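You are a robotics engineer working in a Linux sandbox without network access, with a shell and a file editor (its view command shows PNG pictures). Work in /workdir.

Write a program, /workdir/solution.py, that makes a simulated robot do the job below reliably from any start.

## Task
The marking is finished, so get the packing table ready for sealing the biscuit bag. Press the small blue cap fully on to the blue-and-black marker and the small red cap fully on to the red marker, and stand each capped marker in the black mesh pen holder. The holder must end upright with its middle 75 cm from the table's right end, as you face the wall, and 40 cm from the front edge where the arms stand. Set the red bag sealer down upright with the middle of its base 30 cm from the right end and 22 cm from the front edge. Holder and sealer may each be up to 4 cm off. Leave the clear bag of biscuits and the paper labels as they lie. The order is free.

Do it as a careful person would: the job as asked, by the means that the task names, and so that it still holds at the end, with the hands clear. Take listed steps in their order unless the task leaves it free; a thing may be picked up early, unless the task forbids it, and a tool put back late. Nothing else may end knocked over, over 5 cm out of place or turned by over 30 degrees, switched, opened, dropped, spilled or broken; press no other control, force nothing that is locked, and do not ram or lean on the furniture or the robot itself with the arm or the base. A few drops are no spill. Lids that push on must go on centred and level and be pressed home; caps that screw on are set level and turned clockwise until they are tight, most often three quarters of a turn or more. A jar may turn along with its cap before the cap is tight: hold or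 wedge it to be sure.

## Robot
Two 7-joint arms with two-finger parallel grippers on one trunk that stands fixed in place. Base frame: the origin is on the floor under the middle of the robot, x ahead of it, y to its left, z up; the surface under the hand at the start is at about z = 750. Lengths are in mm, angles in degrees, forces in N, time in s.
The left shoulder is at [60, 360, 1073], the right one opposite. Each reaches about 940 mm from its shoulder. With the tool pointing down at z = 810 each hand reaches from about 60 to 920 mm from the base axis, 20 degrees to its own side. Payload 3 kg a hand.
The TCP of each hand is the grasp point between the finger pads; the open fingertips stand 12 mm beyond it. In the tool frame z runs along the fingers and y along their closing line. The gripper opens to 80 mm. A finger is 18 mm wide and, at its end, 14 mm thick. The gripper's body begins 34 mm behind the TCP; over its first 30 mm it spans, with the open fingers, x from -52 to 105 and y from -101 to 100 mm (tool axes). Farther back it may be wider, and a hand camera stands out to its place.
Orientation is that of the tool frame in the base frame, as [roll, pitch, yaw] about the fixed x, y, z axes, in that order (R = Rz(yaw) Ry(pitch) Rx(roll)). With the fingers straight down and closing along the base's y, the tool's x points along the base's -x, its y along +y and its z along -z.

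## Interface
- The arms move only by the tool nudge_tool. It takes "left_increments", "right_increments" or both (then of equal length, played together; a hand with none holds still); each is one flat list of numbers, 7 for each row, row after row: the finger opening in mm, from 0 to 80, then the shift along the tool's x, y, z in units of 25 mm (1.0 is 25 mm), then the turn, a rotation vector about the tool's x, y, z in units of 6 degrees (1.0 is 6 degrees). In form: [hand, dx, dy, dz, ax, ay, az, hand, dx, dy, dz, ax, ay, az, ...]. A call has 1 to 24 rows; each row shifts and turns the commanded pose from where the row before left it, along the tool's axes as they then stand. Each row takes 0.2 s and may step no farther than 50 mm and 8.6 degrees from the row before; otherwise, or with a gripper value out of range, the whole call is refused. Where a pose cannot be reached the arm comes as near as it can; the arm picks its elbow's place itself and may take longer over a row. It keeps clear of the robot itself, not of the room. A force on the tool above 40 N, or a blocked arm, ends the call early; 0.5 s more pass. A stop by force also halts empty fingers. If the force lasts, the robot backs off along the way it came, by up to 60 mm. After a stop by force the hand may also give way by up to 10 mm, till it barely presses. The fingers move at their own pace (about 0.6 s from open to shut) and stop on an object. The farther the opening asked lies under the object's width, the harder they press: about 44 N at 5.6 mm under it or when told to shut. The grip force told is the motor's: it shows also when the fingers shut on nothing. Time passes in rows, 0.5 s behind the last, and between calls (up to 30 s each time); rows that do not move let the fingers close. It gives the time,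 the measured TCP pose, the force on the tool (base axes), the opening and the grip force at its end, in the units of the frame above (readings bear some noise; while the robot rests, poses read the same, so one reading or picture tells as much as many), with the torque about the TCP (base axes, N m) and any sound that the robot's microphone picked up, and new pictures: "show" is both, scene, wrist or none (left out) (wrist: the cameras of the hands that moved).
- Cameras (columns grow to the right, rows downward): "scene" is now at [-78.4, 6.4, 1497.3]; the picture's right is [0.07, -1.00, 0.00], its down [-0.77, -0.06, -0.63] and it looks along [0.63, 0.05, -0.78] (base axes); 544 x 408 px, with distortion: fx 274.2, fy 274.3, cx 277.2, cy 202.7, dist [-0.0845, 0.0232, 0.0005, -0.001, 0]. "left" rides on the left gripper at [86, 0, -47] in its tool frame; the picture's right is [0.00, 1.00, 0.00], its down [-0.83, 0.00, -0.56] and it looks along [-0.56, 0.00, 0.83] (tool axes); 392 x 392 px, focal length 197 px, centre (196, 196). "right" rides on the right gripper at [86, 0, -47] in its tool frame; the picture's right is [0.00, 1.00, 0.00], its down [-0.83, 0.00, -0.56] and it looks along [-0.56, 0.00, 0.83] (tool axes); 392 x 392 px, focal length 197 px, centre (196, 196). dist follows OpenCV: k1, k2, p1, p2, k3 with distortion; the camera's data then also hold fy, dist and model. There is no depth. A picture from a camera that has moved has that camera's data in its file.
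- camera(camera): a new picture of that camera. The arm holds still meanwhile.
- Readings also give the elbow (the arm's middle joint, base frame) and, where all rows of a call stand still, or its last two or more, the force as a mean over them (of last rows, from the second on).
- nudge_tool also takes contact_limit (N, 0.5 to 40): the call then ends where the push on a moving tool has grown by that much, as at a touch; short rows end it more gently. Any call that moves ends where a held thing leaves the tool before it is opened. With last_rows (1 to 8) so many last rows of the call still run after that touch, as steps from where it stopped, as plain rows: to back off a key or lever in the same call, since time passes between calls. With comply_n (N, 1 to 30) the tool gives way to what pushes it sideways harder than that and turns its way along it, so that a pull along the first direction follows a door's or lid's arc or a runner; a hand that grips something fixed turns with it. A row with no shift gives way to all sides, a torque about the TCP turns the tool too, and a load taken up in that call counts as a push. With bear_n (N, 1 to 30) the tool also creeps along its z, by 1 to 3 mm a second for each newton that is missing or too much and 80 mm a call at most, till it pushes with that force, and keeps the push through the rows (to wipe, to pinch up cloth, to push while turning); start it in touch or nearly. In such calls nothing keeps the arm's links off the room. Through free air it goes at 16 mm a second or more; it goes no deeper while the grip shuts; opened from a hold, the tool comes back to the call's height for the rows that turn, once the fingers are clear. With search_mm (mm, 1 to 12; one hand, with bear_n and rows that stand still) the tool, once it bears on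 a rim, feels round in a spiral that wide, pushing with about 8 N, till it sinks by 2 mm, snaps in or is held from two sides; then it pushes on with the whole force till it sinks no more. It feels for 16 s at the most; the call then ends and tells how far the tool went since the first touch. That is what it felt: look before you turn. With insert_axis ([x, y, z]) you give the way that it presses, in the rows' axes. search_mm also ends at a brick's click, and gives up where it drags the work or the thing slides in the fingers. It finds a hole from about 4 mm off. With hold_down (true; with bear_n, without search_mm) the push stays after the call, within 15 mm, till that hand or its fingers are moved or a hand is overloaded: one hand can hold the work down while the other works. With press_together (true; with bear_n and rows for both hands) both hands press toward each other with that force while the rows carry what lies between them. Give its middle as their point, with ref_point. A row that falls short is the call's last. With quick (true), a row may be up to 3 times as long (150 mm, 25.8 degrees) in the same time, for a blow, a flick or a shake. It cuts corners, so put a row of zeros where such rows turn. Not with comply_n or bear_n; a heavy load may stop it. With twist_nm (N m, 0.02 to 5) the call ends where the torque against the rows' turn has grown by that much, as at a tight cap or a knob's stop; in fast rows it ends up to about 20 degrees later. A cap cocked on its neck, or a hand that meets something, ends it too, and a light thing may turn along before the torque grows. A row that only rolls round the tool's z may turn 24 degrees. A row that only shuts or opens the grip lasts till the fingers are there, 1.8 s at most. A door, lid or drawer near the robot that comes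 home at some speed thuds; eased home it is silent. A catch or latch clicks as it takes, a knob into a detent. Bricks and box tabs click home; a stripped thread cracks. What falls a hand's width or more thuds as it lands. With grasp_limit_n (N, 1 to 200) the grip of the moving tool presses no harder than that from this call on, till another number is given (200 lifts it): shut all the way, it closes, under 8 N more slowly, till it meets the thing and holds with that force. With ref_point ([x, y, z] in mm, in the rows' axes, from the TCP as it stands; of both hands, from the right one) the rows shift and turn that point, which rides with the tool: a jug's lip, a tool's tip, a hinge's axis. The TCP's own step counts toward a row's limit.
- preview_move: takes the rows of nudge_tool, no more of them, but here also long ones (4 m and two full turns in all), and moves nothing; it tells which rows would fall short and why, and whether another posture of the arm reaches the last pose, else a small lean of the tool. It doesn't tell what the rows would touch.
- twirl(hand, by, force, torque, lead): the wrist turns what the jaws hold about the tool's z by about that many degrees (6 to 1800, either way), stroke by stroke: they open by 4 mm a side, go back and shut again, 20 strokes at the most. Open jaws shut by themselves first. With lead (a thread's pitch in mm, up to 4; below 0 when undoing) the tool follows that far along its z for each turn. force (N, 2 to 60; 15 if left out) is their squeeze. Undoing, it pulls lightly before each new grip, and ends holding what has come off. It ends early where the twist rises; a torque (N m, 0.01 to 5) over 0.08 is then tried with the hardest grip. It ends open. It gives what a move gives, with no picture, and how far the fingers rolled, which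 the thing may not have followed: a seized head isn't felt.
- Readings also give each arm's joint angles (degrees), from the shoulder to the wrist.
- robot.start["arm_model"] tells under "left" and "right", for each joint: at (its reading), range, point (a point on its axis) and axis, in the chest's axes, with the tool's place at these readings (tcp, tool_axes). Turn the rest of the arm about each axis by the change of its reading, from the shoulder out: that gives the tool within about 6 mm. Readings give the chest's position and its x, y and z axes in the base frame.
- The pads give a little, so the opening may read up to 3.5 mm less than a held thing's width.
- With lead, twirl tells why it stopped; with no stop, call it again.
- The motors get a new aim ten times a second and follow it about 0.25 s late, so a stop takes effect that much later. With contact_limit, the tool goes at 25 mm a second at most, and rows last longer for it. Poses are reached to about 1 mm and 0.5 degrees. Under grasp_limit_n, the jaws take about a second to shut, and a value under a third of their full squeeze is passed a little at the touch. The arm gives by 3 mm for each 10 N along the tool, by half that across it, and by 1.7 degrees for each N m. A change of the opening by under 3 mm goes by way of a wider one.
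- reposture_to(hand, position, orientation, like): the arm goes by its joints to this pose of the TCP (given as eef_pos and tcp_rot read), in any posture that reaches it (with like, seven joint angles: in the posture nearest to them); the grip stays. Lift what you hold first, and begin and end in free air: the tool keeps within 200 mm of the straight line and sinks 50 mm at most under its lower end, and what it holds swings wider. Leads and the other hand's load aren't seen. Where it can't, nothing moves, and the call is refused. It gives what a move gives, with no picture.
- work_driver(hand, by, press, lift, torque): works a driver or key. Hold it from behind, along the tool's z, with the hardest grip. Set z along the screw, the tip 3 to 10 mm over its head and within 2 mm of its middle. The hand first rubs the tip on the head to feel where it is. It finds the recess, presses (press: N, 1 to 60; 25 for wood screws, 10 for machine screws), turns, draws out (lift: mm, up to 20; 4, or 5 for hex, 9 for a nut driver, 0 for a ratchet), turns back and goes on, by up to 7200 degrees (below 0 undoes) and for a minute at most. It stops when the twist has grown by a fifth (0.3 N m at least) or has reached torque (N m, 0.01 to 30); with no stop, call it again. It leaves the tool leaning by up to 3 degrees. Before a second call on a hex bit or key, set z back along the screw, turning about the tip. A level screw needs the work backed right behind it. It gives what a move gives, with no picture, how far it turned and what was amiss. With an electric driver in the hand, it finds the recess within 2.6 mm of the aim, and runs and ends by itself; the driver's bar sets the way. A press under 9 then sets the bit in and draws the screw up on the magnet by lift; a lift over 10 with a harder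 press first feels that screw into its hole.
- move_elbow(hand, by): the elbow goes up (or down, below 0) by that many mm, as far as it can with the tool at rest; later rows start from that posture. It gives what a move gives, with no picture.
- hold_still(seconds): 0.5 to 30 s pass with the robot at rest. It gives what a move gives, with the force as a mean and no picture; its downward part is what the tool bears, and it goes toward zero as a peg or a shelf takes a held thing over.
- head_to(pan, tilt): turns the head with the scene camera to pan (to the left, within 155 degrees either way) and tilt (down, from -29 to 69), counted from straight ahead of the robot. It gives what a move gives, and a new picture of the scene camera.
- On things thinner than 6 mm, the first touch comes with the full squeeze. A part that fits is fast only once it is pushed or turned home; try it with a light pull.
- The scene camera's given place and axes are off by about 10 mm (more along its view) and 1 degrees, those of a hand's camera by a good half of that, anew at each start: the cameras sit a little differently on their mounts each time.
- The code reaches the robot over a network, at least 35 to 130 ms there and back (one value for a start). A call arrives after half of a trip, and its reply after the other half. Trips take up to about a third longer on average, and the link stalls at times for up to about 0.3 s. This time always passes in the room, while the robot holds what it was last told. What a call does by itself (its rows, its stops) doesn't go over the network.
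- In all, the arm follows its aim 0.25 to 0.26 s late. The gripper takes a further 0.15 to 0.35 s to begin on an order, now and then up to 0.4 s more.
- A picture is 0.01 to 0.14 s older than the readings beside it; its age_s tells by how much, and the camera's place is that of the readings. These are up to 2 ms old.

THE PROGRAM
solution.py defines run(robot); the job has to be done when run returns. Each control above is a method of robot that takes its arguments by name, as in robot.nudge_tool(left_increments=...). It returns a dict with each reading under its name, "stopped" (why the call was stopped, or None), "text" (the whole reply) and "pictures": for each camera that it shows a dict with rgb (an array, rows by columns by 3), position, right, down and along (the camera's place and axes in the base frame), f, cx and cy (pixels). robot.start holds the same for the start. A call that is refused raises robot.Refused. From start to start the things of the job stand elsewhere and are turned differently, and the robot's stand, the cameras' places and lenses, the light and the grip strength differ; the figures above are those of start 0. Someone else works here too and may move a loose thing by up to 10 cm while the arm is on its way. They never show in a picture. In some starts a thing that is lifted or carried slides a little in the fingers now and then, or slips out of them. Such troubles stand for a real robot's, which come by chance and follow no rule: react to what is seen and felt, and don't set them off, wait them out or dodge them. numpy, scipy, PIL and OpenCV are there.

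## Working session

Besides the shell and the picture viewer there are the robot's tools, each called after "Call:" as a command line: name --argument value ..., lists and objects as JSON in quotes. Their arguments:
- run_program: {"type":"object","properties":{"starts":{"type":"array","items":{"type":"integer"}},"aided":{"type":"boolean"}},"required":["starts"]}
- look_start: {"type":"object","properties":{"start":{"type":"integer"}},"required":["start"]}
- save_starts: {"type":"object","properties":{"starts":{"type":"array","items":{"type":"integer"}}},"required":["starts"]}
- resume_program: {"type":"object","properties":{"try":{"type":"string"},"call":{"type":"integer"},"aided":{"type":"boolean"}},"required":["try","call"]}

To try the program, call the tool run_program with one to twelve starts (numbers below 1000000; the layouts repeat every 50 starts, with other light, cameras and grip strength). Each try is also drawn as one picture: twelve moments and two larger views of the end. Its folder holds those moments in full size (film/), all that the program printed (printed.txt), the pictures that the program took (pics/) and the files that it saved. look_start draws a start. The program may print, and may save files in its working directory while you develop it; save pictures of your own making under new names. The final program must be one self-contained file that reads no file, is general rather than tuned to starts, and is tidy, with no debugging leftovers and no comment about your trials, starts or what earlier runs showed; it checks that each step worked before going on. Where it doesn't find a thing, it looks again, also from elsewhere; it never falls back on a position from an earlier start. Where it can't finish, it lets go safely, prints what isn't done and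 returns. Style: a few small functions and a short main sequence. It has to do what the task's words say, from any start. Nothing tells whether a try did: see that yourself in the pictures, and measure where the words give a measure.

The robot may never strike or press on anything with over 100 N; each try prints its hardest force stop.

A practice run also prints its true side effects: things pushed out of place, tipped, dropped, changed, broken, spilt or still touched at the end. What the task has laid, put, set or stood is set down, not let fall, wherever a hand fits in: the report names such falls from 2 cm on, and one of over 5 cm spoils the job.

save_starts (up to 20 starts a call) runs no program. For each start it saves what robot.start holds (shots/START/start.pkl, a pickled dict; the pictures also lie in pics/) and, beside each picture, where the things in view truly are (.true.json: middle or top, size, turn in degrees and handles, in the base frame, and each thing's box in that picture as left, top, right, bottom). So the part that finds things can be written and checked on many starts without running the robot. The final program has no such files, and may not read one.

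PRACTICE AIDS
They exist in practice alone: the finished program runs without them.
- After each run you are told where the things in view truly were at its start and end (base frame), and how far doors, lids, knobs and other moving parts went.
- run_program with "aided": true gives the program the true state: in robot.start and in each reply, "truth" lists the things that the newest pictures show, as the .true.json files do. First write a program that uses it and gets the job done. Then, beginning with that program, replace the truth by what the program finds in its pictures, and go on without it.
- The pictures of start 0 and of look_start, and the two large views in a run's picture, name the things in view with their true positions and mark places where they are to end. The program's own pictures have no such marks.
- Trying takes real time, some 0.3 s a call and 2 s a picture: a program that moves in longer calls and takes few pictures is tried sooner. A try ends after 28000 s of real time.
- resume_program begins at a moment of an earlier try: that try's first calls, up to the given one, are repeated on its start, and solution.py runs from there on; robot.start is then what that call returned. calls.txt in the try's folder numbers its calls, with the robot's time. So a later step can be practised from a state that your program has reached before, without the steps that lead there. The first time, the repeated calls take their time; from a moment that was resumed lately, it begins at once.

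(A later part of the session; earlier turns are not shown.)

```bash
cd /workdir; mkdir -p dev; cat > dev/lib0.py <<'E'
import numpy as np, cv2, pickle
from scipy.spatial.transform import Rotation as Rot

def tool_rot(yaw=0.0, pitch=0.0, roll=0.0):
    """fingers down, camera toward the robot at yaw 0; pitch>0 points fingers forward (away from camera)"""
    base = np.diag([-1.0, 1.0, -1.0])
    return Rot.from_euler('z', yaw, degrees=True).as_matrix() @ Rot.from_euler('y', -pitch, degrees=True).as_matrix() @ Rot.from_euler('x', roll, degrees=True).as_matrix() @ base

class Rig:
    def __init__(s, robot):
        s.robot = robot; s.last = robot.start; s.grip = {h: robot.start[h+'_gripper_width'] if robot.start[h+'_gripper_width']>75 else 0 for h in ('left','right')}
        s.grip = {h:min(80,g) for h,g in s.grip.items()}
        s.n = 0
    def pose(s, h):
        return np.array(s.last[h+'_eef_pos'], float), Rot.from_euler('xyz', s.last[h+'_tcp_rot'], degrees=True).as_matrix()
    def call(s, name, **kw):
        s.last = getattr(s.robot, name)(**kw)
        if s.last.get('stopped'): print('STOP', name, s.last['stopped'])
        return s.last
    def move(s, h, p=None, R=None, grip=None, step=40, turn=8, tail=0, **kw):
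        p0, R0 = s.pose(h)
        p = p0 if p is None else np.array(p, float); R = R0 if R is None else R
        if grip is not None: s.grip[h] = grip
        rv = Rot.from_matrix(R0.T @ R).as_rotvec()
        n = int(max(1, np.ceil(np.linalg.norm(p-p0)/step), np.ceil(np.degrees(np.linalg.norm(rv))/turn)))
        rows = []
        for i in range(n):
            Ri = R0 @ Rot.from_rotvec(rv*i/n).as_matrix()
            rows.append([s.grip[h], *(Ri.T @ (p-p0)/n/25), *(np.degrees(rv)/n/6)])
        rows += [[s.grip[h],0,0,0,0,0,0]]*tail
        for i in range(0, len(rows), 24):
            r = s.call('nudge_tool', **{h+'_increments': [float(x) for row in rows[i:i+24] for x in row]}, **kw)
            if r['stopped']: break
        q, Q = s.pose(h)
        print(h, 'at', q, 'err', np.round(q-p,1), round(np.degrees(np.linalg.norm(Rot.from_matrix(Q.T@R).as_rotvec())),2), 'F', r[h+'_force'], 'T', r[h+'_ft_torque'], 'w', r[h+'_gripper_width'], r[h+'_grip_force'], 'q', r[h+'_joint angles'])
        return r
    def look(s, cam, name=None):
        r = s.call('camera', camera=cam)
        pic = r['pictures'][cam]
        s.n += 1
        pickle.dump({k:v for k,v in r.items()}, open(f'{s.n:02d}_{name or cam}.pkl','wb'))
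        return pic
E
cat > dev/e1.py <<'E'
def run(robot):
    g = Rig(robot)
    # start 0
    g.move('left', [650,200,900], tool_rot(0)); 
    g.move('left', [690,200,830], tool_rot(0)) if False else None
    g.move('left', [640,200,880], tool_rot(0,-20)); g.look('left'); print(g.last['text'])
    g.move('left', [560,180,900], tool_rot(0))
    g.move('left', [470,180,800], tool_rot(0)); g.look('left')
    g.move('left', [440,180,775], tool_rot(0)); g.look('left')
    g.move('left', [470,180,900], tool_rot(0))
    g.move('left', [600,200,800], tool_rot(0)); g.look('left')
    g.move('left', [620,200,790], tool_rot(0)); g.look('left')
    g.move('left', [620,200,950], tool_rot(0))
    g.move('left', [760,240,900], tool_rot(0)); g.look('left')
    g.move('left', [600,300,1080], tool_rot(0))
    g.move('right', [560,-120,1100], tool_rot(0))
    g.move('right', [600,-120,900], tool_rot(0)); g.look('right')
    g.move('right', [640,-110,800], tool_rot(0)); g.look('right')
    g.move('right', [610,-100,795], tool_rot(0)); g.look('right')
    g.move('right', [600,-200,900], tool_rot(0))
    g.move('right', [660,-220,830], tool_rot(0,50)); g.look('right')
    g.move('right', [560,-220,1000], tool_rot(0,0), grip=0, tail=4); g.look('right')
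    g.move('right', grip=20, tail=4); g.look('right')
    g.look('scene')
E
cat dev/lib0.py dev/e1.py > solution.py
```

```text
(no output)
```

Call:
run_program --starts '[0]' --aided true

```text
start 0: the program crashed; ended at 3 s after 3 calls; force stops 0; side effects: none; picture: runs/004_start0/film.png
truly, at the start (base frame, mm): mesh pen holder middle [735.0, 239.0, 796.0], turned -12.0 degrees; packing table top [740.0, 100.0, 750.0], turned -90.0 degrees; blue marker pen middle [455.0, 180.0, 755.0], turned -90.0 degrees; red marker pen middle [585.0, -150.0, 755.0], turned -90.0 degrees; bag sealer middle [777.0, -222.0, 789.0], turned 92.0 degrees; sealer arm middle [780.0, -292.0, 919.0], turned to 0.1 degrees (shut 0.0, open 70.0); blue marker cap middle [650.0, 200.0, 763.0], turned -90.0 degrees; sticky label middle [619.0, 287.0, 752.0], turned -59.0 degrees; backing paper middle [619.0, 287.0, 750.0], turned -59.0 degrees; pillow biscuit middle [590.0, 66.0, 767.0], turned 23.0 degrees; chocolate tart middle [604.0, 68.0, 756.0], turned -72.0 degrees; pillow biscuit middle [559.0, 71.0, 755.0], turned -69.0 degrees; pillow biscuit middle [577.0, 65.0, 755.0], turned 16.0 degrees; pillow biscuit middle [584.0, 44.0, 765.0], turned 32.0 degrees; pillow biscuit middle [582.0, 50.0, 755.0], turned 27.0 degrees; pillow biscuit middle [637.0, 54.0, 755.0], turned -52.0 degrees
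truly, at the end (base frame, mm): mesh pen holder middle [735.0, 239.0, 796.0], turned -12.0 degrees; packing table top [740.0, 100.0, 750.0], turned -90.0 degrees; blue marker pen middle [455.0, 180.0, 755.0], turned -90.0 degrees; red marker pen middle [585.0, -150.0, 755.0], turned -90.0 degrees; bag sealer middle [777.0, -222.0, 789.0], turned 92.0 degrees; blue marker cap middle [650.0, 200.0, 763.0], turned -90.0 degrees; sticky label middle [619.0, 287.0, 752.0], turned -59.0 degrees; backing paper middle [619.0, 287.0, 750.0], turned -59.0 degrees; pillow biscuit middle [590.0, 66.0, 767.0], turned 23.0 degrees; chocolate tart middle [604.0, 68.0, 756.0], turned -72.0 degrees; pillow biscuit middle [637.0, 54.0, 755.0], turned -52.0 degrees; pillow biscuit middle [577.0, 65.0, 755.0], turned 16.0 degrees; biscuit bag middle [657.0, 51.0, 755.0]; pillow biscuit middle [559.0, 71.0, 755.0], turned -69.0 degrees; pillow biscuit middle [622.0, 45.0, 755.0], turned -2.0 degrees; pillow biscuit middle [584.0, 44.0, 765.0], turned 32.0 degrees
truly, parts that move: sealer arm turns from 0 (shut) to 70 (open) degrees: 0.1 at the start, 0.1 to 0.1 on the way, 0.1 at the end
left at [650.4 200.7 898.5] err [ 0.4  0.7 -1.5] 0.1 F [-0.3, -0.2, -0.2] T [0.0, -0.01, 0.01] w 79.9 0.1 q [11.2, 23.6, 4.1, 113.4, -2.4, 43.1, 16.7]
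left at [639.5 198.8 881.6] err [-0.5 -1.2  1.6] 0.32 F [-0.3, -1.2, 0.0] T [0.01, 0.0, 0.0] w 79.9 0.1 q [9.4, 33.2, 5.6, 97.6, 1.8, 68.7, 13.6]
taken
Traceback (most recent call last):
  File "solution.py", line 49, in run
    g.move('left', [560,180,900], tool_rot(0))
    ~~~~~~^^^^^^^^^^^^^^^^^^^^^^^^^^^^^^^^^^^^
  File "solution.py", line 21, in move
    p0, R0 = s.pose(h)
             ~~~~~~^^^
  File "solution.py", line 15, in pose
    return np.array(s.last[h+'_eef_pos'], float), Rot.from_euler('xyz', s.last[h+'_tcp_rot'], degrees=True).as_matrix()
                    ~~~~~~^^^^^^^^^^^^^^
KeyError: 'left_eef_pos'
```

```bash
cd /workdir; python3 - <<'E'
s=open('dev/lib0.py').read()
s=s.replace("""        s.n = 0
""","""        s.n = 0
        s.cmd = {h: s.pose(h) for h in ('left','right')}
""")
s=s.replace("""        p0, R0 = s.pose(h)
""","""        p0, R0 = s.cmd[h]
""")
s=s.replace("""        q, Q = s.pose(h)
""","""        q, Q = s.pose(h)
        s.cmd[h] = (q, Q) if r['stopped'] else (p, R)
""")
s=s.replace("""        r = s.call('camera', camera=cam)
""","""        r = dict(s.last); r.update(s.robot.camera(camera=cam))
""")
open('dev/lib0.py','w').write(s)
E
sed -i "s/; print(g.last\['text'\])//" dev/e1.py
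cat dev/lib0.py dev/e1.py > solution.py
```

```text
(no output)
```

Call:
run_program --starts '[0]' --aided true

```text
start 0: the program ran to its end; ended at 33 s after 32 calls; force stops 0; side effects: none; picture: runs/005_start0/film.png
truly, at the start (base frame, mm): mesh pen holder middle [735.0, 239.0, 796.0], turned -12.0 degrees; packing table top [740.0, 100.0, 750.0], turned -90.0 degrees; blue marker pen middle [455.0, 180.0, 755.0], turned -90.0 degrees; red marker pen middle [585.0, -150.0, 755.0], turned -90.0 degrees; bag sealer middle [777.0, -222.0, 789.0], turned 92.0 degrees; sealer arm middle [780.0, -292.0, 919.0], turned to 0.1 degrees (shut 0.0, open 70.0); blue marker cap middle [650.0, 200.0, 763.0], turned -90.0 degrees; sticky label middle [619.0, 287.0, 752.0], turned -59.0 degrees; backing paper middle [619.0, 287.0, 750.0], turned -59.0 degrees; pillow biscuit middle [590.0, 66.0, 767.0], turned 23.0 degrees; chocolate tart middle [604.0, 68.0, 756.0], turned -72.0 degrees; pillow biscuit middle [559.0, 71.0, 755.0], turned -69.0 degrees; pillow biscuit middle [577.0, 65.0, 755.0], turned 16.0 degrees; pillow biscuit middle [584.0, 44.0, 765.0], turned 32.0 degrees; pillow biscuit middle [582.0, 50.0, 755.0], turned 27.0 degrees; pillow biscuit middle [637.0, 54.0, 755.0], turned -52.0 degrees
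truly, at the end (base frame, mm): mesh pen holder middle [735.0, 239.0, 796.0], turned -12.0 degrees; packing table top [740.0, 100.0, 750.0], turned -90.0 degrees; blue marker pen middle [455.0, 180.0, 755.0], turned -90.0 degrees; red marker pen middle [585.0, -150.0, 755.0], turned -90.0 degrees; bag sealer middle [777.0, -222.0, 789.0], turned 92.0 degrees; sealer arm middle [780.0, -292.0, 919.0], turned to 0.1 degrees (shut 0.0, open 70.0); red marker cap middle [620.0, -100.0, 763.0], turned -90.0 degrees; pillow biscuit middle [594.0, -6.0, 755.0], turned -102.0 degrees; sticky label middle [619.0, 287.0, 752.0], turned -59.0 degrees; sealer timer dial middle [772.0, -94.0, 780.0], turned to 77.1 degrees (shut 0.0, open 270.0); blue marker cap middle [650.0, 200.0, 763.0], turned -90.0 degrees; chocolate tart middle [610.0, 18.0, 766.0], turned -33.0 degrees; pillow biscuit middle [599.0, 14.0, 755.0], turned -68.0 degrees; pillow biscuit middle [619.0, 11.0, 755.0], turned -11.0 degrees; pillow biscuit middle [584.0, 33.0, 755.0], turned -3.0 degrees; pillow biscuit middle [584.0, 44.0, 765.0], turned 32.0 degrees
truly, parts that move: sealer arm turns from 0 (shut) to 70 (open) degrees: 0.1 at the start, 0.1 to 0.1 on the way, 0.1 at the end; sealer timer dial turns from 0 (shut) to 270 (open) degrees: 77.1 at the start, 77.1 to 77.1 on the way, 77.1 at the end; sealer switch pin slides from 0 (shut) to 5 (open) mm: -0 at the start, -0 to -0 on the way, -0 at the end
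.9 0.1 q [13.6, 12.4, 6.0, 130.7, -2.0, 37.0, 21.2]
left at [468.3 180.6 798.1] err [-1.7  0.6 -1.9] 0.14 F [-0.7, -1.0, 0.4] T [0.0, -0.03, 0.0] w 79.9 0.0 q [17.3, 17.2, 5.4, 146.7, -5.4, 16.3, 27.6]
left at [439.9 178.3 772.3] err [-0.1 -1.7 -2.7] 0.1 F [1.4, 0.8, 0.2] T [0.01, 0.01, 0.02] w 79.9 0.1 q [20.1, 19.8, 3.9, 150.1, -7.1, 10.3, 30.8]
left at [469.4 181.1 898.8] err [-0.6  1.1 -1.2] 0.14 F [-0.3, 0.4, 0.2] T [-0.05, -0.01, -0.01] w 79.9 0.1 q [15.7, 0.6, 7.9, 147.5, 0.0, 32.0, 23.6]
left at [600.6 201.3 798.3] err [ 0.6  1.3 -1.7] 0.32 F [-0.9, -0.6, 0.3] T [0.02, 0.01, 0.01] w 79.9 0.2 q [12.1, 29.4, 4.0, 123.2, -3.9, 27.7, 19.0]
left at [621.1 201.1 788. ] err [ 1.1  1.1 -2. ] 0.22 F [-0.8, -0.4, 0.2] T [-0.01, -0.01, 0.01] w 79.9 0.2 q [11.9, 32.9, 3.7, 118.8, -4.0, 28.6, 18.5]
left at [619.9 201.9 951.7] err [-0.1  1.9  1.7] 0.1 F [-0.1, 0.5, -0.5] T [0.0, -0.02, -0.02] w 79.9 0.1 q [10.8, 14.0, 5.2, 119.0, -1.6, 47.0, 16.9]
left at [759.  241.3 900.2] err [-1.   1.3  0.2] 0.22 F [0.1, 0.5, 0.2] T [0.02, 0.02, 0.02] w 79.9 0.1 q [7.3, 39.1, 2.9, 87.0, -2.1, 54.2, 10.8]
left at [ 599.9  298.7 1079.6] err [-0.1 -1.3 -0.4] 0.14 F [-0.3, 0.0, 0.6] T [-0.01, -0.02, 0.02] w 79.9 0.1 q [3.9, -1.0, 2.5, 118.4, 0.1, 62.6, 6.4]
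right at [ 558.2 -121.4 1100. ] err [-1.8 -1.4  0. ] 0.14 F [-0.5, -0.1, 0.3] T [0.02, 0.0, 0.01] w 80.1 0.1 q [13.5, -0.4, 12.1, 114.7, -0.1, 65.8, 25.7]
right at [ 600.1 -120.6  901.8] err [ 0.1 -0.6  1.8] 0.0 F [-0.5, 0.3, 1.3] T [-0.02, 0.01, 0.0] w 80.1 0.1 q [13.8, 20.5, 10.3, 118.2, -5.4, 41.8, 27.5]
right at [ 638.8 -110.3  799.5] err [-1.2 -0.3 -0.5] 0.1 F [-0.6, 0.5, 1.4] T [-0.01, -0.03, 0.0] w 80.1 0.1 q [15.6, 37.5, 7.9, 108.0, -8.3, 35.2, 28.7]
right at [609.4 -99.5 794.9] err [-0.6  0.5 -0.1] 0.14 F [0.1, -0.3, 0.2] T [0.03, -0.03, 0.01] w 80.1 0.1 q [17.4, 35.1, 7.8, 113.4, -8.7, 31.8, 31.2]
right at [ 597.1 -198.6  897.8] err [-2.9  1.4 -2.2] 0.14 F [0.7, 0.2, -1.0] T [-0.03, 0.01, 0.0] w 80.1 0.0 q [7.8, 16.5, 8.9, 125.0, -3.9, 38.7, 19.3]
right at [ 659.6 -221.5  829.4] err [-0.4 -1.5 -0.6] 0.36 F [0.2, -0.7, -0.7] T [0.01, -0.03, 0.03] w 80.1 0.0 q [87.3, 73.8, -65.1, 119.7, 145.0, 25.0, -73.9]
right at [ 558.6 -221.1 1000.1] err [-1.4 -1.1  0.1] 0.17 F [0.0, 0.0, 0.5] T [0.01, 0.01, -0.02] w 0.1 33.5 q [101.4, 42.0, -93.9, 126.6, 46.9, 65.9, -17.2]
right at [ 558.6 -221.1 1000.1] err [-1.4 -1.1  0.1] 0.17 F [-0.1, 0.0, -0.2] T [0.02, 0.0, -0.01] w 20.0 0.1 q [101.4, 42.0, -93.9, 126.6, 46.9, 65.9, -17.2]
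```

```bash
cd /workdir; cat > dev/mont.py <<'E'
import sys,glob
from PIL import Image, ImageDraw
# usage: mont.py out cols scale files...
out,cols,sc=sys.argv[1],int(sys.argv[2]),float(sys.argv[3]); fs=sys.argv[4:]
ims=[Image.open(f).convert('RGB') for f in fs]
w=int(max(i.width for i in ims)*sc); h=int(max(i.height for i in ims)*sc)
W=Image.new('RGB',(w*cols,h*((len(ims)+cols-1)//cols)))
for k,(f,i) in enumerate(zip(fs,ims)):
    i=i.resize((int(i.width*sc),int(i.height*sc)),Image.BICUBIC).point(lambda v:int(255*(v/255)**0.7))
    ImageDraw.Draw(i).text((3,3),'/'.join(f.split('/')[-3:]).replace('/pics',''),fill=(255,255,0))
    W.paste(i,(w*(k%cols),h*(k//cols)))
W.save(out)
E
ls runs/005_start0/pics/*.png | tr '\n' ' '; python3 dev/mont.py tmp/a.png 3 1.6 $(ls runs/005_start0/pics/*_left.png | tail -6);  python3 dev/mont.py tmp/b.png 3 1.6 $(ls runs/005_start0/pics/*_right.png | tail -6)
```

```text
runs/005_start0/pics/000_left.png runs/005_start0/pics/000_right.png runs/005_start0/pics/000_scene.png runs/005_start0/pics/003_left.png runs/005_start0/pics/007_left.png runs/005_start0/pics/009_left.png runs/005_start0/pics/012_left.png runs/005_start0/pics/014_left.png runs/005_start0/pics/018_left.png runs/005_start0/pics/023_right.png runs/005_start0/pics/025_right.png runs/005_start0/pics/027_right.png runs/005_start0/pics/031_right.png runs/005_start0/pics/034_right.png runs/005_start0/pics/036_right.png runs/005_start0/pics/037_scene.png 
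```

View /workdir/tmp/a.png

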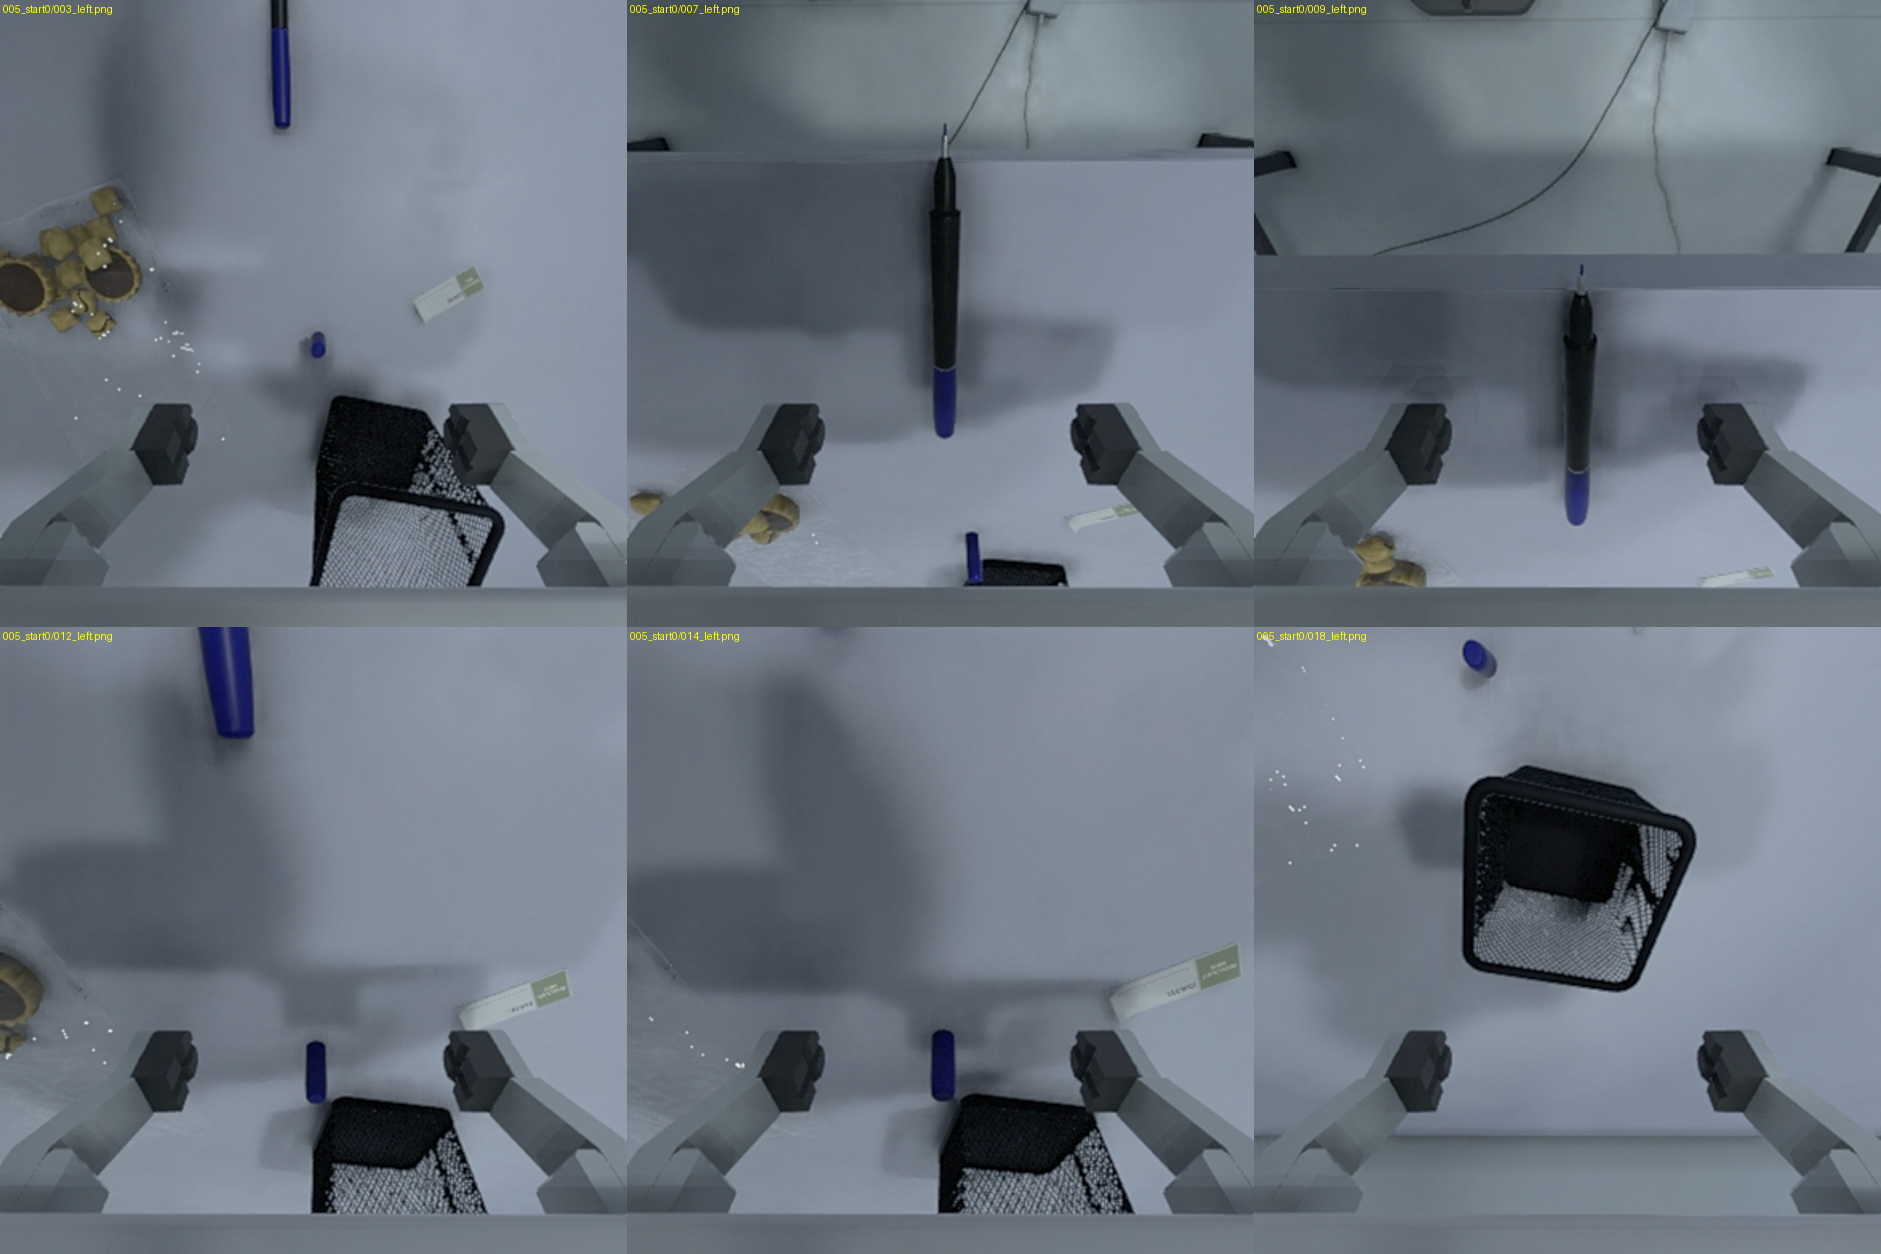

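View /workdir/tmp/b.png

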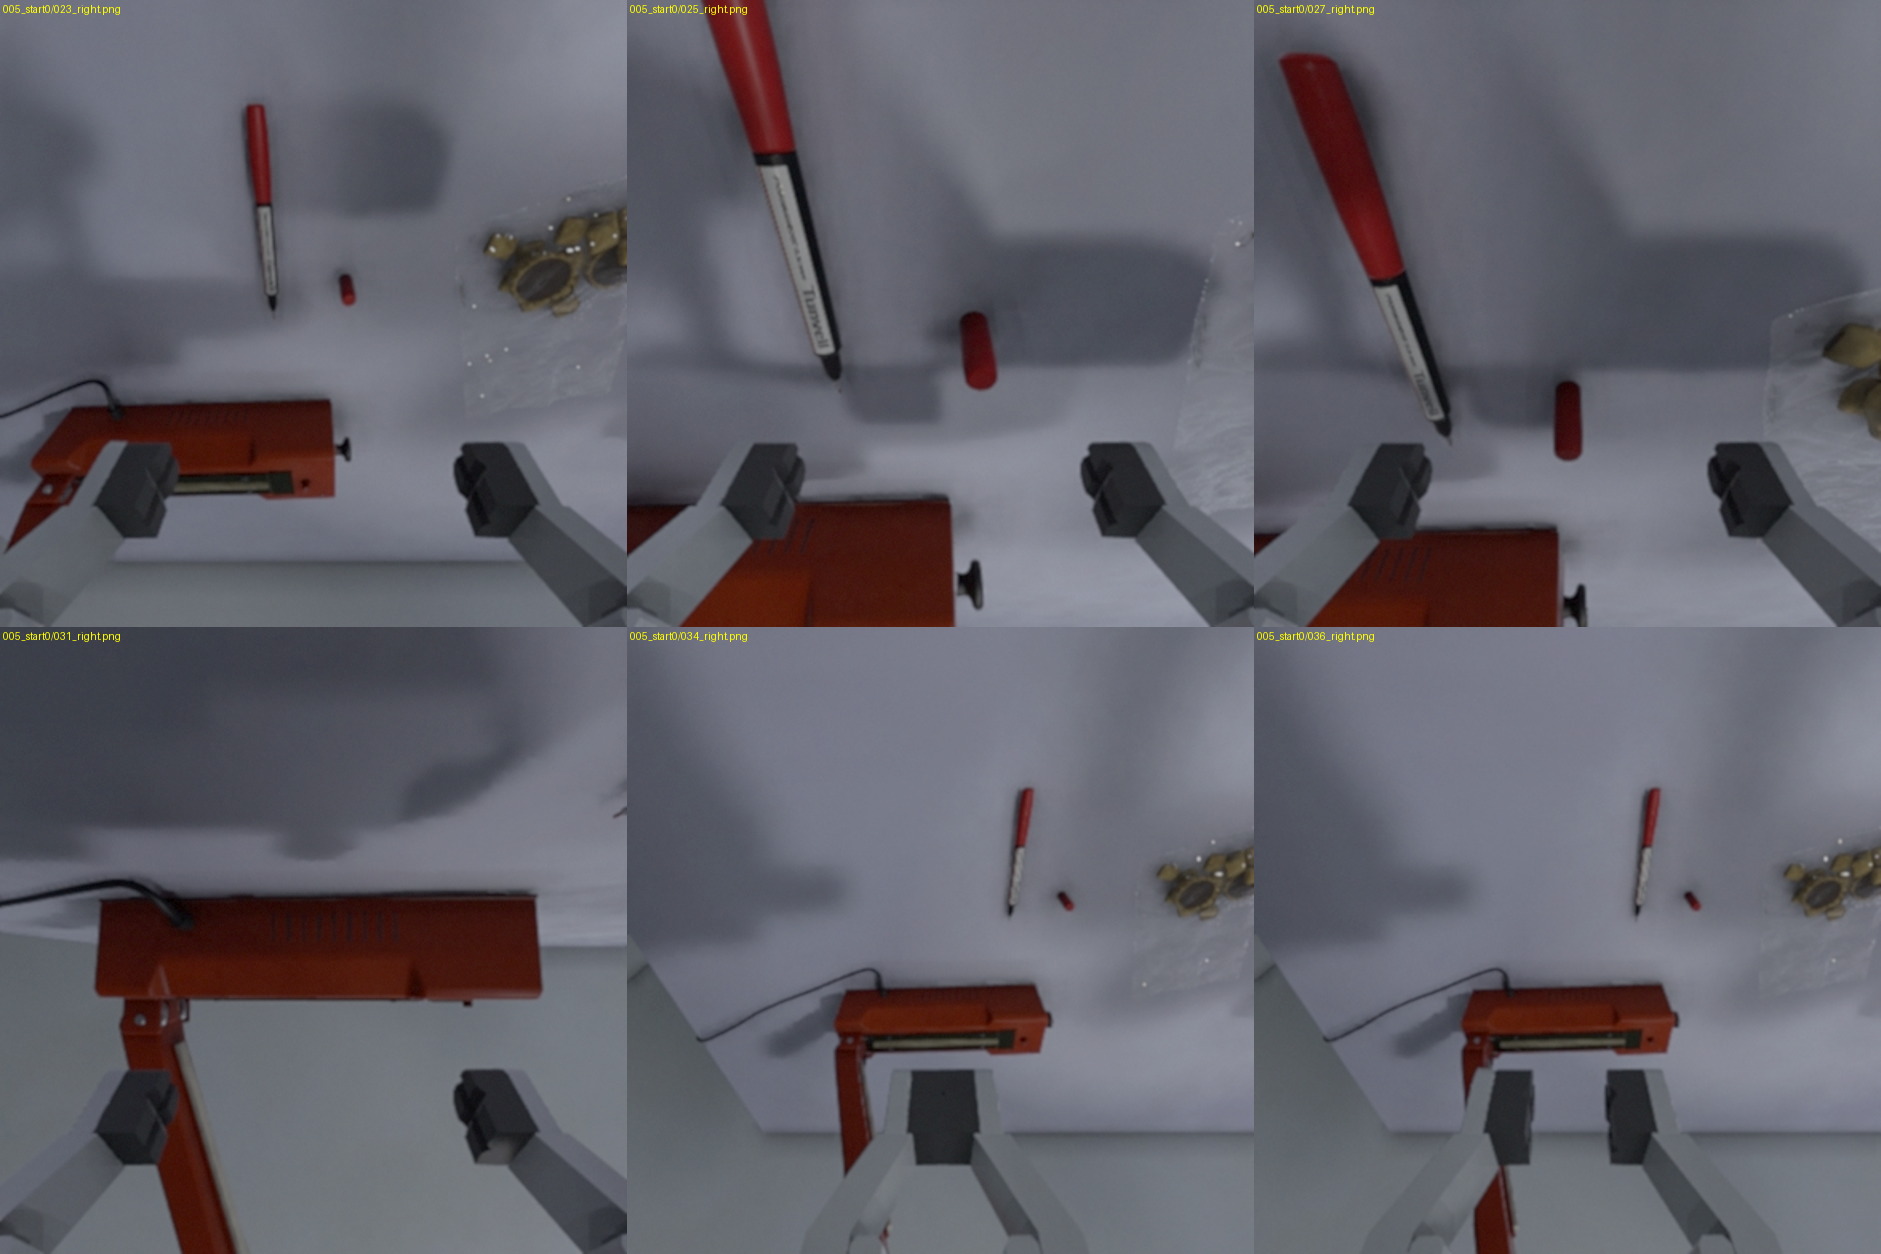

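```bash
cd /workdir
python3 - <<'E'
s=open('/workdir/dev/lib0.py').read()
s=s[:s.index("        print(h, 'at'")]+'''        s.err = q-p
        if s.v: s.say(h)
        return r
    v = False
    def say(s, h, tag=''):
        r = s.last
        print(tag, h[0], r[h+'_eef_pos'], 'e', np.round(s.pose(h)[0]-s.cmd[h][0],1), 'F', r[h+'_force'], 'T', r[h+'_ft_torque'], 'w', r[h+'_gripper_width'], r[h+'_grip_force'], 'q', np.round(r[h+'_joint angles']).astype(int))
    def fine(s, h, p, R=None, n=3, tol=0.4):
        R = s.cmd[h][1] if R is None else R
        for i in range(n):
            q, Q = s.pose(h)
            if np.linalg.norm(q-p) < tol: break
            s.move(h, s.cmd[h][0] + p - q, R)
            print('  fine', np.round(s.pose(h)[0]-p,1))
    def truth(s, *names):
        T = s.last_pic.get('truth')
        T = T['things'] if isinstance(T, dict) and 'things' in T else T
        for t in T:
            if any(n in t['name'] for n in names): print('   T', t['name'], t.get('centre'), t.get('yaw'), t.get('tilt'))
'''+s[s.index("    def look"):].replace("        s.n += 1","        s.n += 1; s.last_pic = r")
s+='''
def frame(z, x):
    z = np.array(z, float); z /= np.linalg.norm(z); x = np.array(x, float); x -= z*(x@z); x /= np.linalg.norm(x)
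    return np.column_stack([x, np.cross(z, x), z])
'''
open('/workdir/dev/lib0.py','w').write(s)
E
cat > dev/e2.py <<'E'
def run(robot):
    g = Rig(robot)
    print(type(robot.start['truth']), str(robot.start['truth'])[:200])
    # holder
    yaw=-12; c=np.array([735,239,0.]); R=tool_rot(yaw); n=R[:,1]
    p=c+n*37+[0,0,900]
    g.move('left', p, R, grip=40); g.move('left', p-[0,0,70], contact_limit=5); g.say('left')
    g.move('left', grip=0, tail=3); g.say('left','shut')
    g.move('left', p-[0,0,30], tail=2); g.say('left','lift'); g.look('left'); g.truth('holder')
    R=tool_rot(0); p=np.array([800,180+37,870.])
    g.move('left', p, R); g.move('left', p-[0,0,45], contact_limit=3); g.say('left','down')
    g.move('left', grip=40, tail=3); g.move('left', p+[0,0,30]); g.look('left'); g.truth('holder')
    # cap
    g.move('left', [650,200,900]); g.move('left', [650,200,800]); g.fine('left', np.array([650,200,800.]))
    g.move('left', g.cmd['left'][0]-[0,0,28]); g.say('left'); g.fine('left', np.array([650,200,772.]))
    g.move('left', grip=0, tail=3); g.say('left','cap')
    g.move('left', [650,200,880]); g.say('left'); g.look('left'); g.truth('blue')
    g.move('left', [550,400,950])
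    # marker
    g.move('right', [520,-100,1100], tool_rot(90)); g.move('right', [455,180,900], tool_rot(179.9), grip=40)
    g.move('right', [455,180,790]); g.fine('right', np.array([455,180,790.])); g.look('right')
    g.move('right', g.cmd['right'][0]-[0,0,32], contact_limit=3); g.say('right','touch')
    g.move('right', [455,180,762.7]); g.say('right')
    g.move('right', grip=0, tail=3); g.say('right','marker')
    g.move('right', [455,180,860]); g.look('right'); g.truth('blue')
    u=np.array([0,1,1])/2**.5; P=np.array([500,30,900.])
    RM=frame([0,1,-1], -u); RC=frame(-u,[-1,0,0])
    g.move('right', P-u*65-RM[:,2]*7.5, RM); g.say('right')
    g.move('left', P+u*60, RC); g.say('left')
    g.look('left'); g.truth('blue'); g.look('right'); g.look('scene')
    g.move('left', P+u*30, RC); g.fine('left', P+u*30); g.fine('right',P-u*65-RM[:,2]*7.5)
    g.look('left'); g.truth('blue'); g.look('right'); g.say('left'); g.say('right')
E
cat dev/lib0.py dev/e2.py > solution.py
```

```text
(no output)
```

Call:
run_program --starts '[0]' --aided true

```text
start 0: the program ran to its end; ended at 54 s after 49 calls; force stops 1, the hardest at 40 N; side effects: marker is still touched; marker/cap is still touched; picture: runs/006_start0/film.png
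truly, at the start (base frame, mm): mesh pen holder middle [735.0, 239.0, 796.0], turned -12.0 degrees; packing table top [740.0, 100.0, 750.0], turned -90.0 degrees; blue marker pen middle [455.0, 180.0, 755.0], turned -90.0 degrees; red marker pen middle [585.0, -150.0, 755.0], turned -90.0 degrees; bag sealer middle [777.0, -222.0, 789.0], turned 92.0 degrees; sealer arm middle [780.0, -292.0, 919.0], turned to 0.1 degrees (shut 0.0, open 70.0); blue marker cap middle [650.0, 200.0, 763.0], turned -90.0 degrees; sticky label middle [619.0, 287.0, 752.0], turned -59.0 degrees; backing paper middle [619.0, 287.0, 750.0], turned -59.0 degrees; pillow biscuit middle [590.0, 66.0, 767.0], turned 23.0 degrees; chocolate tart middle [604.0, 68.0, 756.0], turned -72.0 degrees; pillow biscuit middle [559.0, 71.0, 755.0], turned -69.0 degrees; pillow biscuit middle [577.0, 65.0, 755.0], turned 16.0 degrees; pillow biscuit middle [584.0, 44.0, 765.0], turned 32.0 degrees; pillow biscuit middle [582.0, 50.0, 755.0], turned 27.0 degrees; pillow biscuit middle [637.0, 54.0, 755.0], turned -52.0 degrees
truly, at the end (base frame, mm): mesh pen holder middle [800.0, 181.0, 796.0], turned 0.0 degrees; packing table top [740.0, 100.0, 750.0], turned -90.0 degrees; blue marker pen middle [500.0, -17.0, 855.0], turned 179.0 degrees; red marker pen middle [585.0, -150.0, 755.0], turned -90.0 degrees; bag sealer middle [777.0, -222.0, 789.0], turned 92.0 degrees; blue marker cap middle [499.0, 46.0, 915.0], turned -90.0 degrees; pillow biscuit middle [594.0, -6.0, 755.0], turned -102.0 degrees; pillow biscuit middle [584.0, 44.0, 765.0], turned 32.0 degrees; pillow biscuit middle [584.0, 33.0, 755.0], turned -3.0 degrees; pillow biscuit middle [599.0, 14.0, 755.0], turned -68.0 degrees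; chocolate tart middle [610.0, 18.0, 766.0], turned -33.0 degrees; pillow biscuit middle [582.0, 50.0, 755.0], turned 27.0 degrees; pillow biscuit middle [559.0, 71.0, 755.0], turned -69.0 degrees; pillow biscuit middle [577.0, 65.0, 755.0], turned 16.0 degrees; pillow biscuit middle [590.0, 66.0, 767.0], turned 23.0 degrees; pillow biscuit middle [604.0, 40.0, 755.0], turned 20.0 degrees
truly, parts that move: sealer arm turns from 0 (shut) to 70 (open) degrees: 0.1 at the start, 0.1 to 0.1 on the way, 0.1 at the end
d; the commanded pose now lies on the row's line, as far along as the tool got
down l [800.3, 217.1, 831.7] e [0. 0. 0.] F [0.2, -0.4, -0.2] T [-0.04, 0.0, -0.02] w 2.3 43.6 q [11 54  0 71  0 55 11]
   T mesh pen holder [800.0, 181.0, 796.0] 0.0 0
  fine [-0.5 -0.4 -0.5]
  fine [-0.5 -0.4 -0.4]
  fine [0.6 0.8 0.6]
 l [649.8, 201.5, 772.7] e [-1.7  1.5  3.6] F [0.4, -0.3, -0.2] T [0.01, 0.0, 0.0] w 39.7 0.1 q [ 14  38   1 112  -1  30  16]
  fine [ 1.  -0.3 -1. ]
  fine [-0.2 -0.6  0.3]
  fine [0.8 0.8 0.2]
cap l [650.8, 200.8, 772.1] e [-0.1  1.4  3. ] F [-0.3, -0.2, -0.1] T [0.01, 0.0, 0.0] w 9.8 44.7 q [ 14  38   1 112  -1  30  16]
 l [649.4, 201.7, 882.4] e [-0.6  1.7  2.4] F [0.8, 0.6, -0.3] T [-0.02, 0.0, 0.0] w 9.8 44.0 q [ 14  25   2 114  -1  41  16]
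   T blue marker pen [455.0, 180.0, 755.0] -90.0 90
   T blue marker cap [649.0, 202.0, 874.0] -90.0 0
  fine [-0.9  0.7  0.5]
  fine [0.1 0.7 0.6]
  fine [ 0.4 -0.4  0.7]
STOP nudge_tool stopped in row 1 (right hand): the force on the tool passed its limit at 40 N (the readings are from after the stop); the commanded pose is now the measured one
touch r [456.3, 180.1, 762.2] e [0. 0. 0.] F [0.5, 0.3, 0.6] T [0.0, -0.01, -0.02] w 39.8 0.1 q [  34   50   21   96  -26   39 -110]
 r [455.3, 178.8, 762.4] e [ 0.3 -1.2 -0.3] F [-0.3, 0.4, -0.9] T [-0.02, 0.01, 0.0] w 39.8 0.0 q [  34   50   21   96  -26   39 -110]
marker r [455.4, 178.8, 762.5] e [ 0.4 -1.2 -0.2] F [-0.2, 0.1, 0.2] T [-0.01, 0.04, -0.01] w 8.4 44.1 q [  34   50   21   96  -26   39 -110]
   T blue marker pen [455.0, 177.0, 852.0] -90.0 90
   T blue marker cap [551.0, 401.0, 942.0] -90.0 0
 r [500.1, -20.6, 860.4] e [0.1 0.7 1.1] F [0.4, 1.0, 1.0] T [-0.04, 0.03, -0.01] w 8.4 44.1 q [ -31   41   65  136   45    7 -114]
 l [501.0, 71.4, 941.4] e [ 1. -1. -1.] F [-0.5, 0.6, -0.1] T [-0.04, 0.01, 0.0] w 9.8 43.5 q [ 16   5  10 138  73  40 -34]
   T blue marker pen [500.0, -16.0, 855.0] 179.0 45
   T blue marker cap [501.0, 65.0, 935.0] -90.0 45
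  fine [ 0.   0.8 -0.1]
  fine [ 0.3 -0.2  0.2]
  fine [-1.1  0.6  0.2]
  fine [ 0.3  0.4 -0.7]
  fine [-0.7 -0.   0.5]
  fine [ 0.6 -0.9  0.3]
   T blue marker pen [500.0, -17.0, 855.0] 179.0 45
   T blue marker cap [499.0, 46.0, 915.0] -90.0 45
 l [498.9, 51.7, 921.4] e [-0.1  0.   0.5] F [-0.3, -0.1, -1.4] T [-0.02, 0.04, -0.01] w 9.8 44.3 q [ 17   9  12 136  77  38 -37]
 r [500.6, -22.2, 859.6] e [ 0.6 -0.3  0.8] F [-0.1, -0.3, 0.2] T [0.02, 0.0, 0.01] w 8.4 44.5 q [ -31   41   64  136   45    7 -114]
```

```bash
cd /workdir; head -c 1500 runs/006_start0/printed.txt; python3 dev/mont.py tmp/a.png 4 1.3 $(ls runs/006_start0/pics/*.png | tail -10 | sed 2d | sed 1d)
```

```text
<class 'list'> [{'name': 'mesh pen holder', 'centre': [735.0, 239.0, 796.0], 'size': [80.0, 80.0, 92.0], 'yaw': -12.0, 'tilt': 0, 'foot_top_z': [750.0, 842.0]}, {'name': 'packing table', 'top': [740.0, 100.0, 750.0]
 l [743.1, 277.3, 829.4] e [ 0.4  2.1 -0.6] F [-1.3, 0.1, 0.4] T [-0.01, -0.01, 0.02] w 40.1 0.1 q [ 5 42  2 94 -2 44 -4]
shut l [743.5, 277.6, 830.4] e [0.8 2.4 0.4] F [0.9, -0.7, 2.4] T [-0.2, 0.01, 0.01] w 2.3 44.5 q [ 5 42  2 94 -2 44 -4]
lift l [742.9, 276.8, 869.2] e [ 0.2  1.6 -0.8] F [0.0, -0.2, -1.4] T [0.05, -0.01, -0.01] w 2.3 44.1 q [ 5 38  2 94 -2 48 -4]
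   T mesh pen holder [735.0, 241.0, 835.0] -12.0 2
STOP nudge_tool stopped in row 2 (left hand): the force on the tool changed by as much as was asked; the commanded pose now lies on the row's line, as far along as the tool got
down l [800.3, 217.1, 831.7] e [0. 0. 0.] F [0.2, -0.4, -0.2] T [-0.04, 0.0, -0.02] w 2.3 43.6 q [11 54  0 71  0 55 11]
   T mesh pen holder [800.0, 181.0, 796.0] 0.0 0
  fine [-0.5 -0.4 -0.5]
  fine [-0.5 -0.4 -0.4]
  fine [0.6 0.8 0.6]
 l [649.8, 201.5, 772.7] e [-1.7  1.5  3.6] F [0.4, -0.3, -0.2] T [0.01, 0.0, 0.0] w 39.7 0.1 q [ 14  38   1 112  -1  30  16]
  fine [ 1.  -0.3 -1. ]
  fine [-0.2 -0.6  0.3]
  fine [0.8 0.8 0.2]
cap l [650.8, 200.8, 772.1] e [-0.1  1.4  3. ] F [-0.3, -0.2, -0.1] T [0.01, 0.0, 0.0] w 9.8 44.7 q [ 14  38   1 112  -1  30  16]
 l [649.4, 201.7, 882.4] e [-0.6  1.7  2.4] F [0.8, 0.6, -0.3] T [-0.02, 0.0, 0.0] w 9.8 44.0 q [ 14  25   2 114  -1  41  1
```

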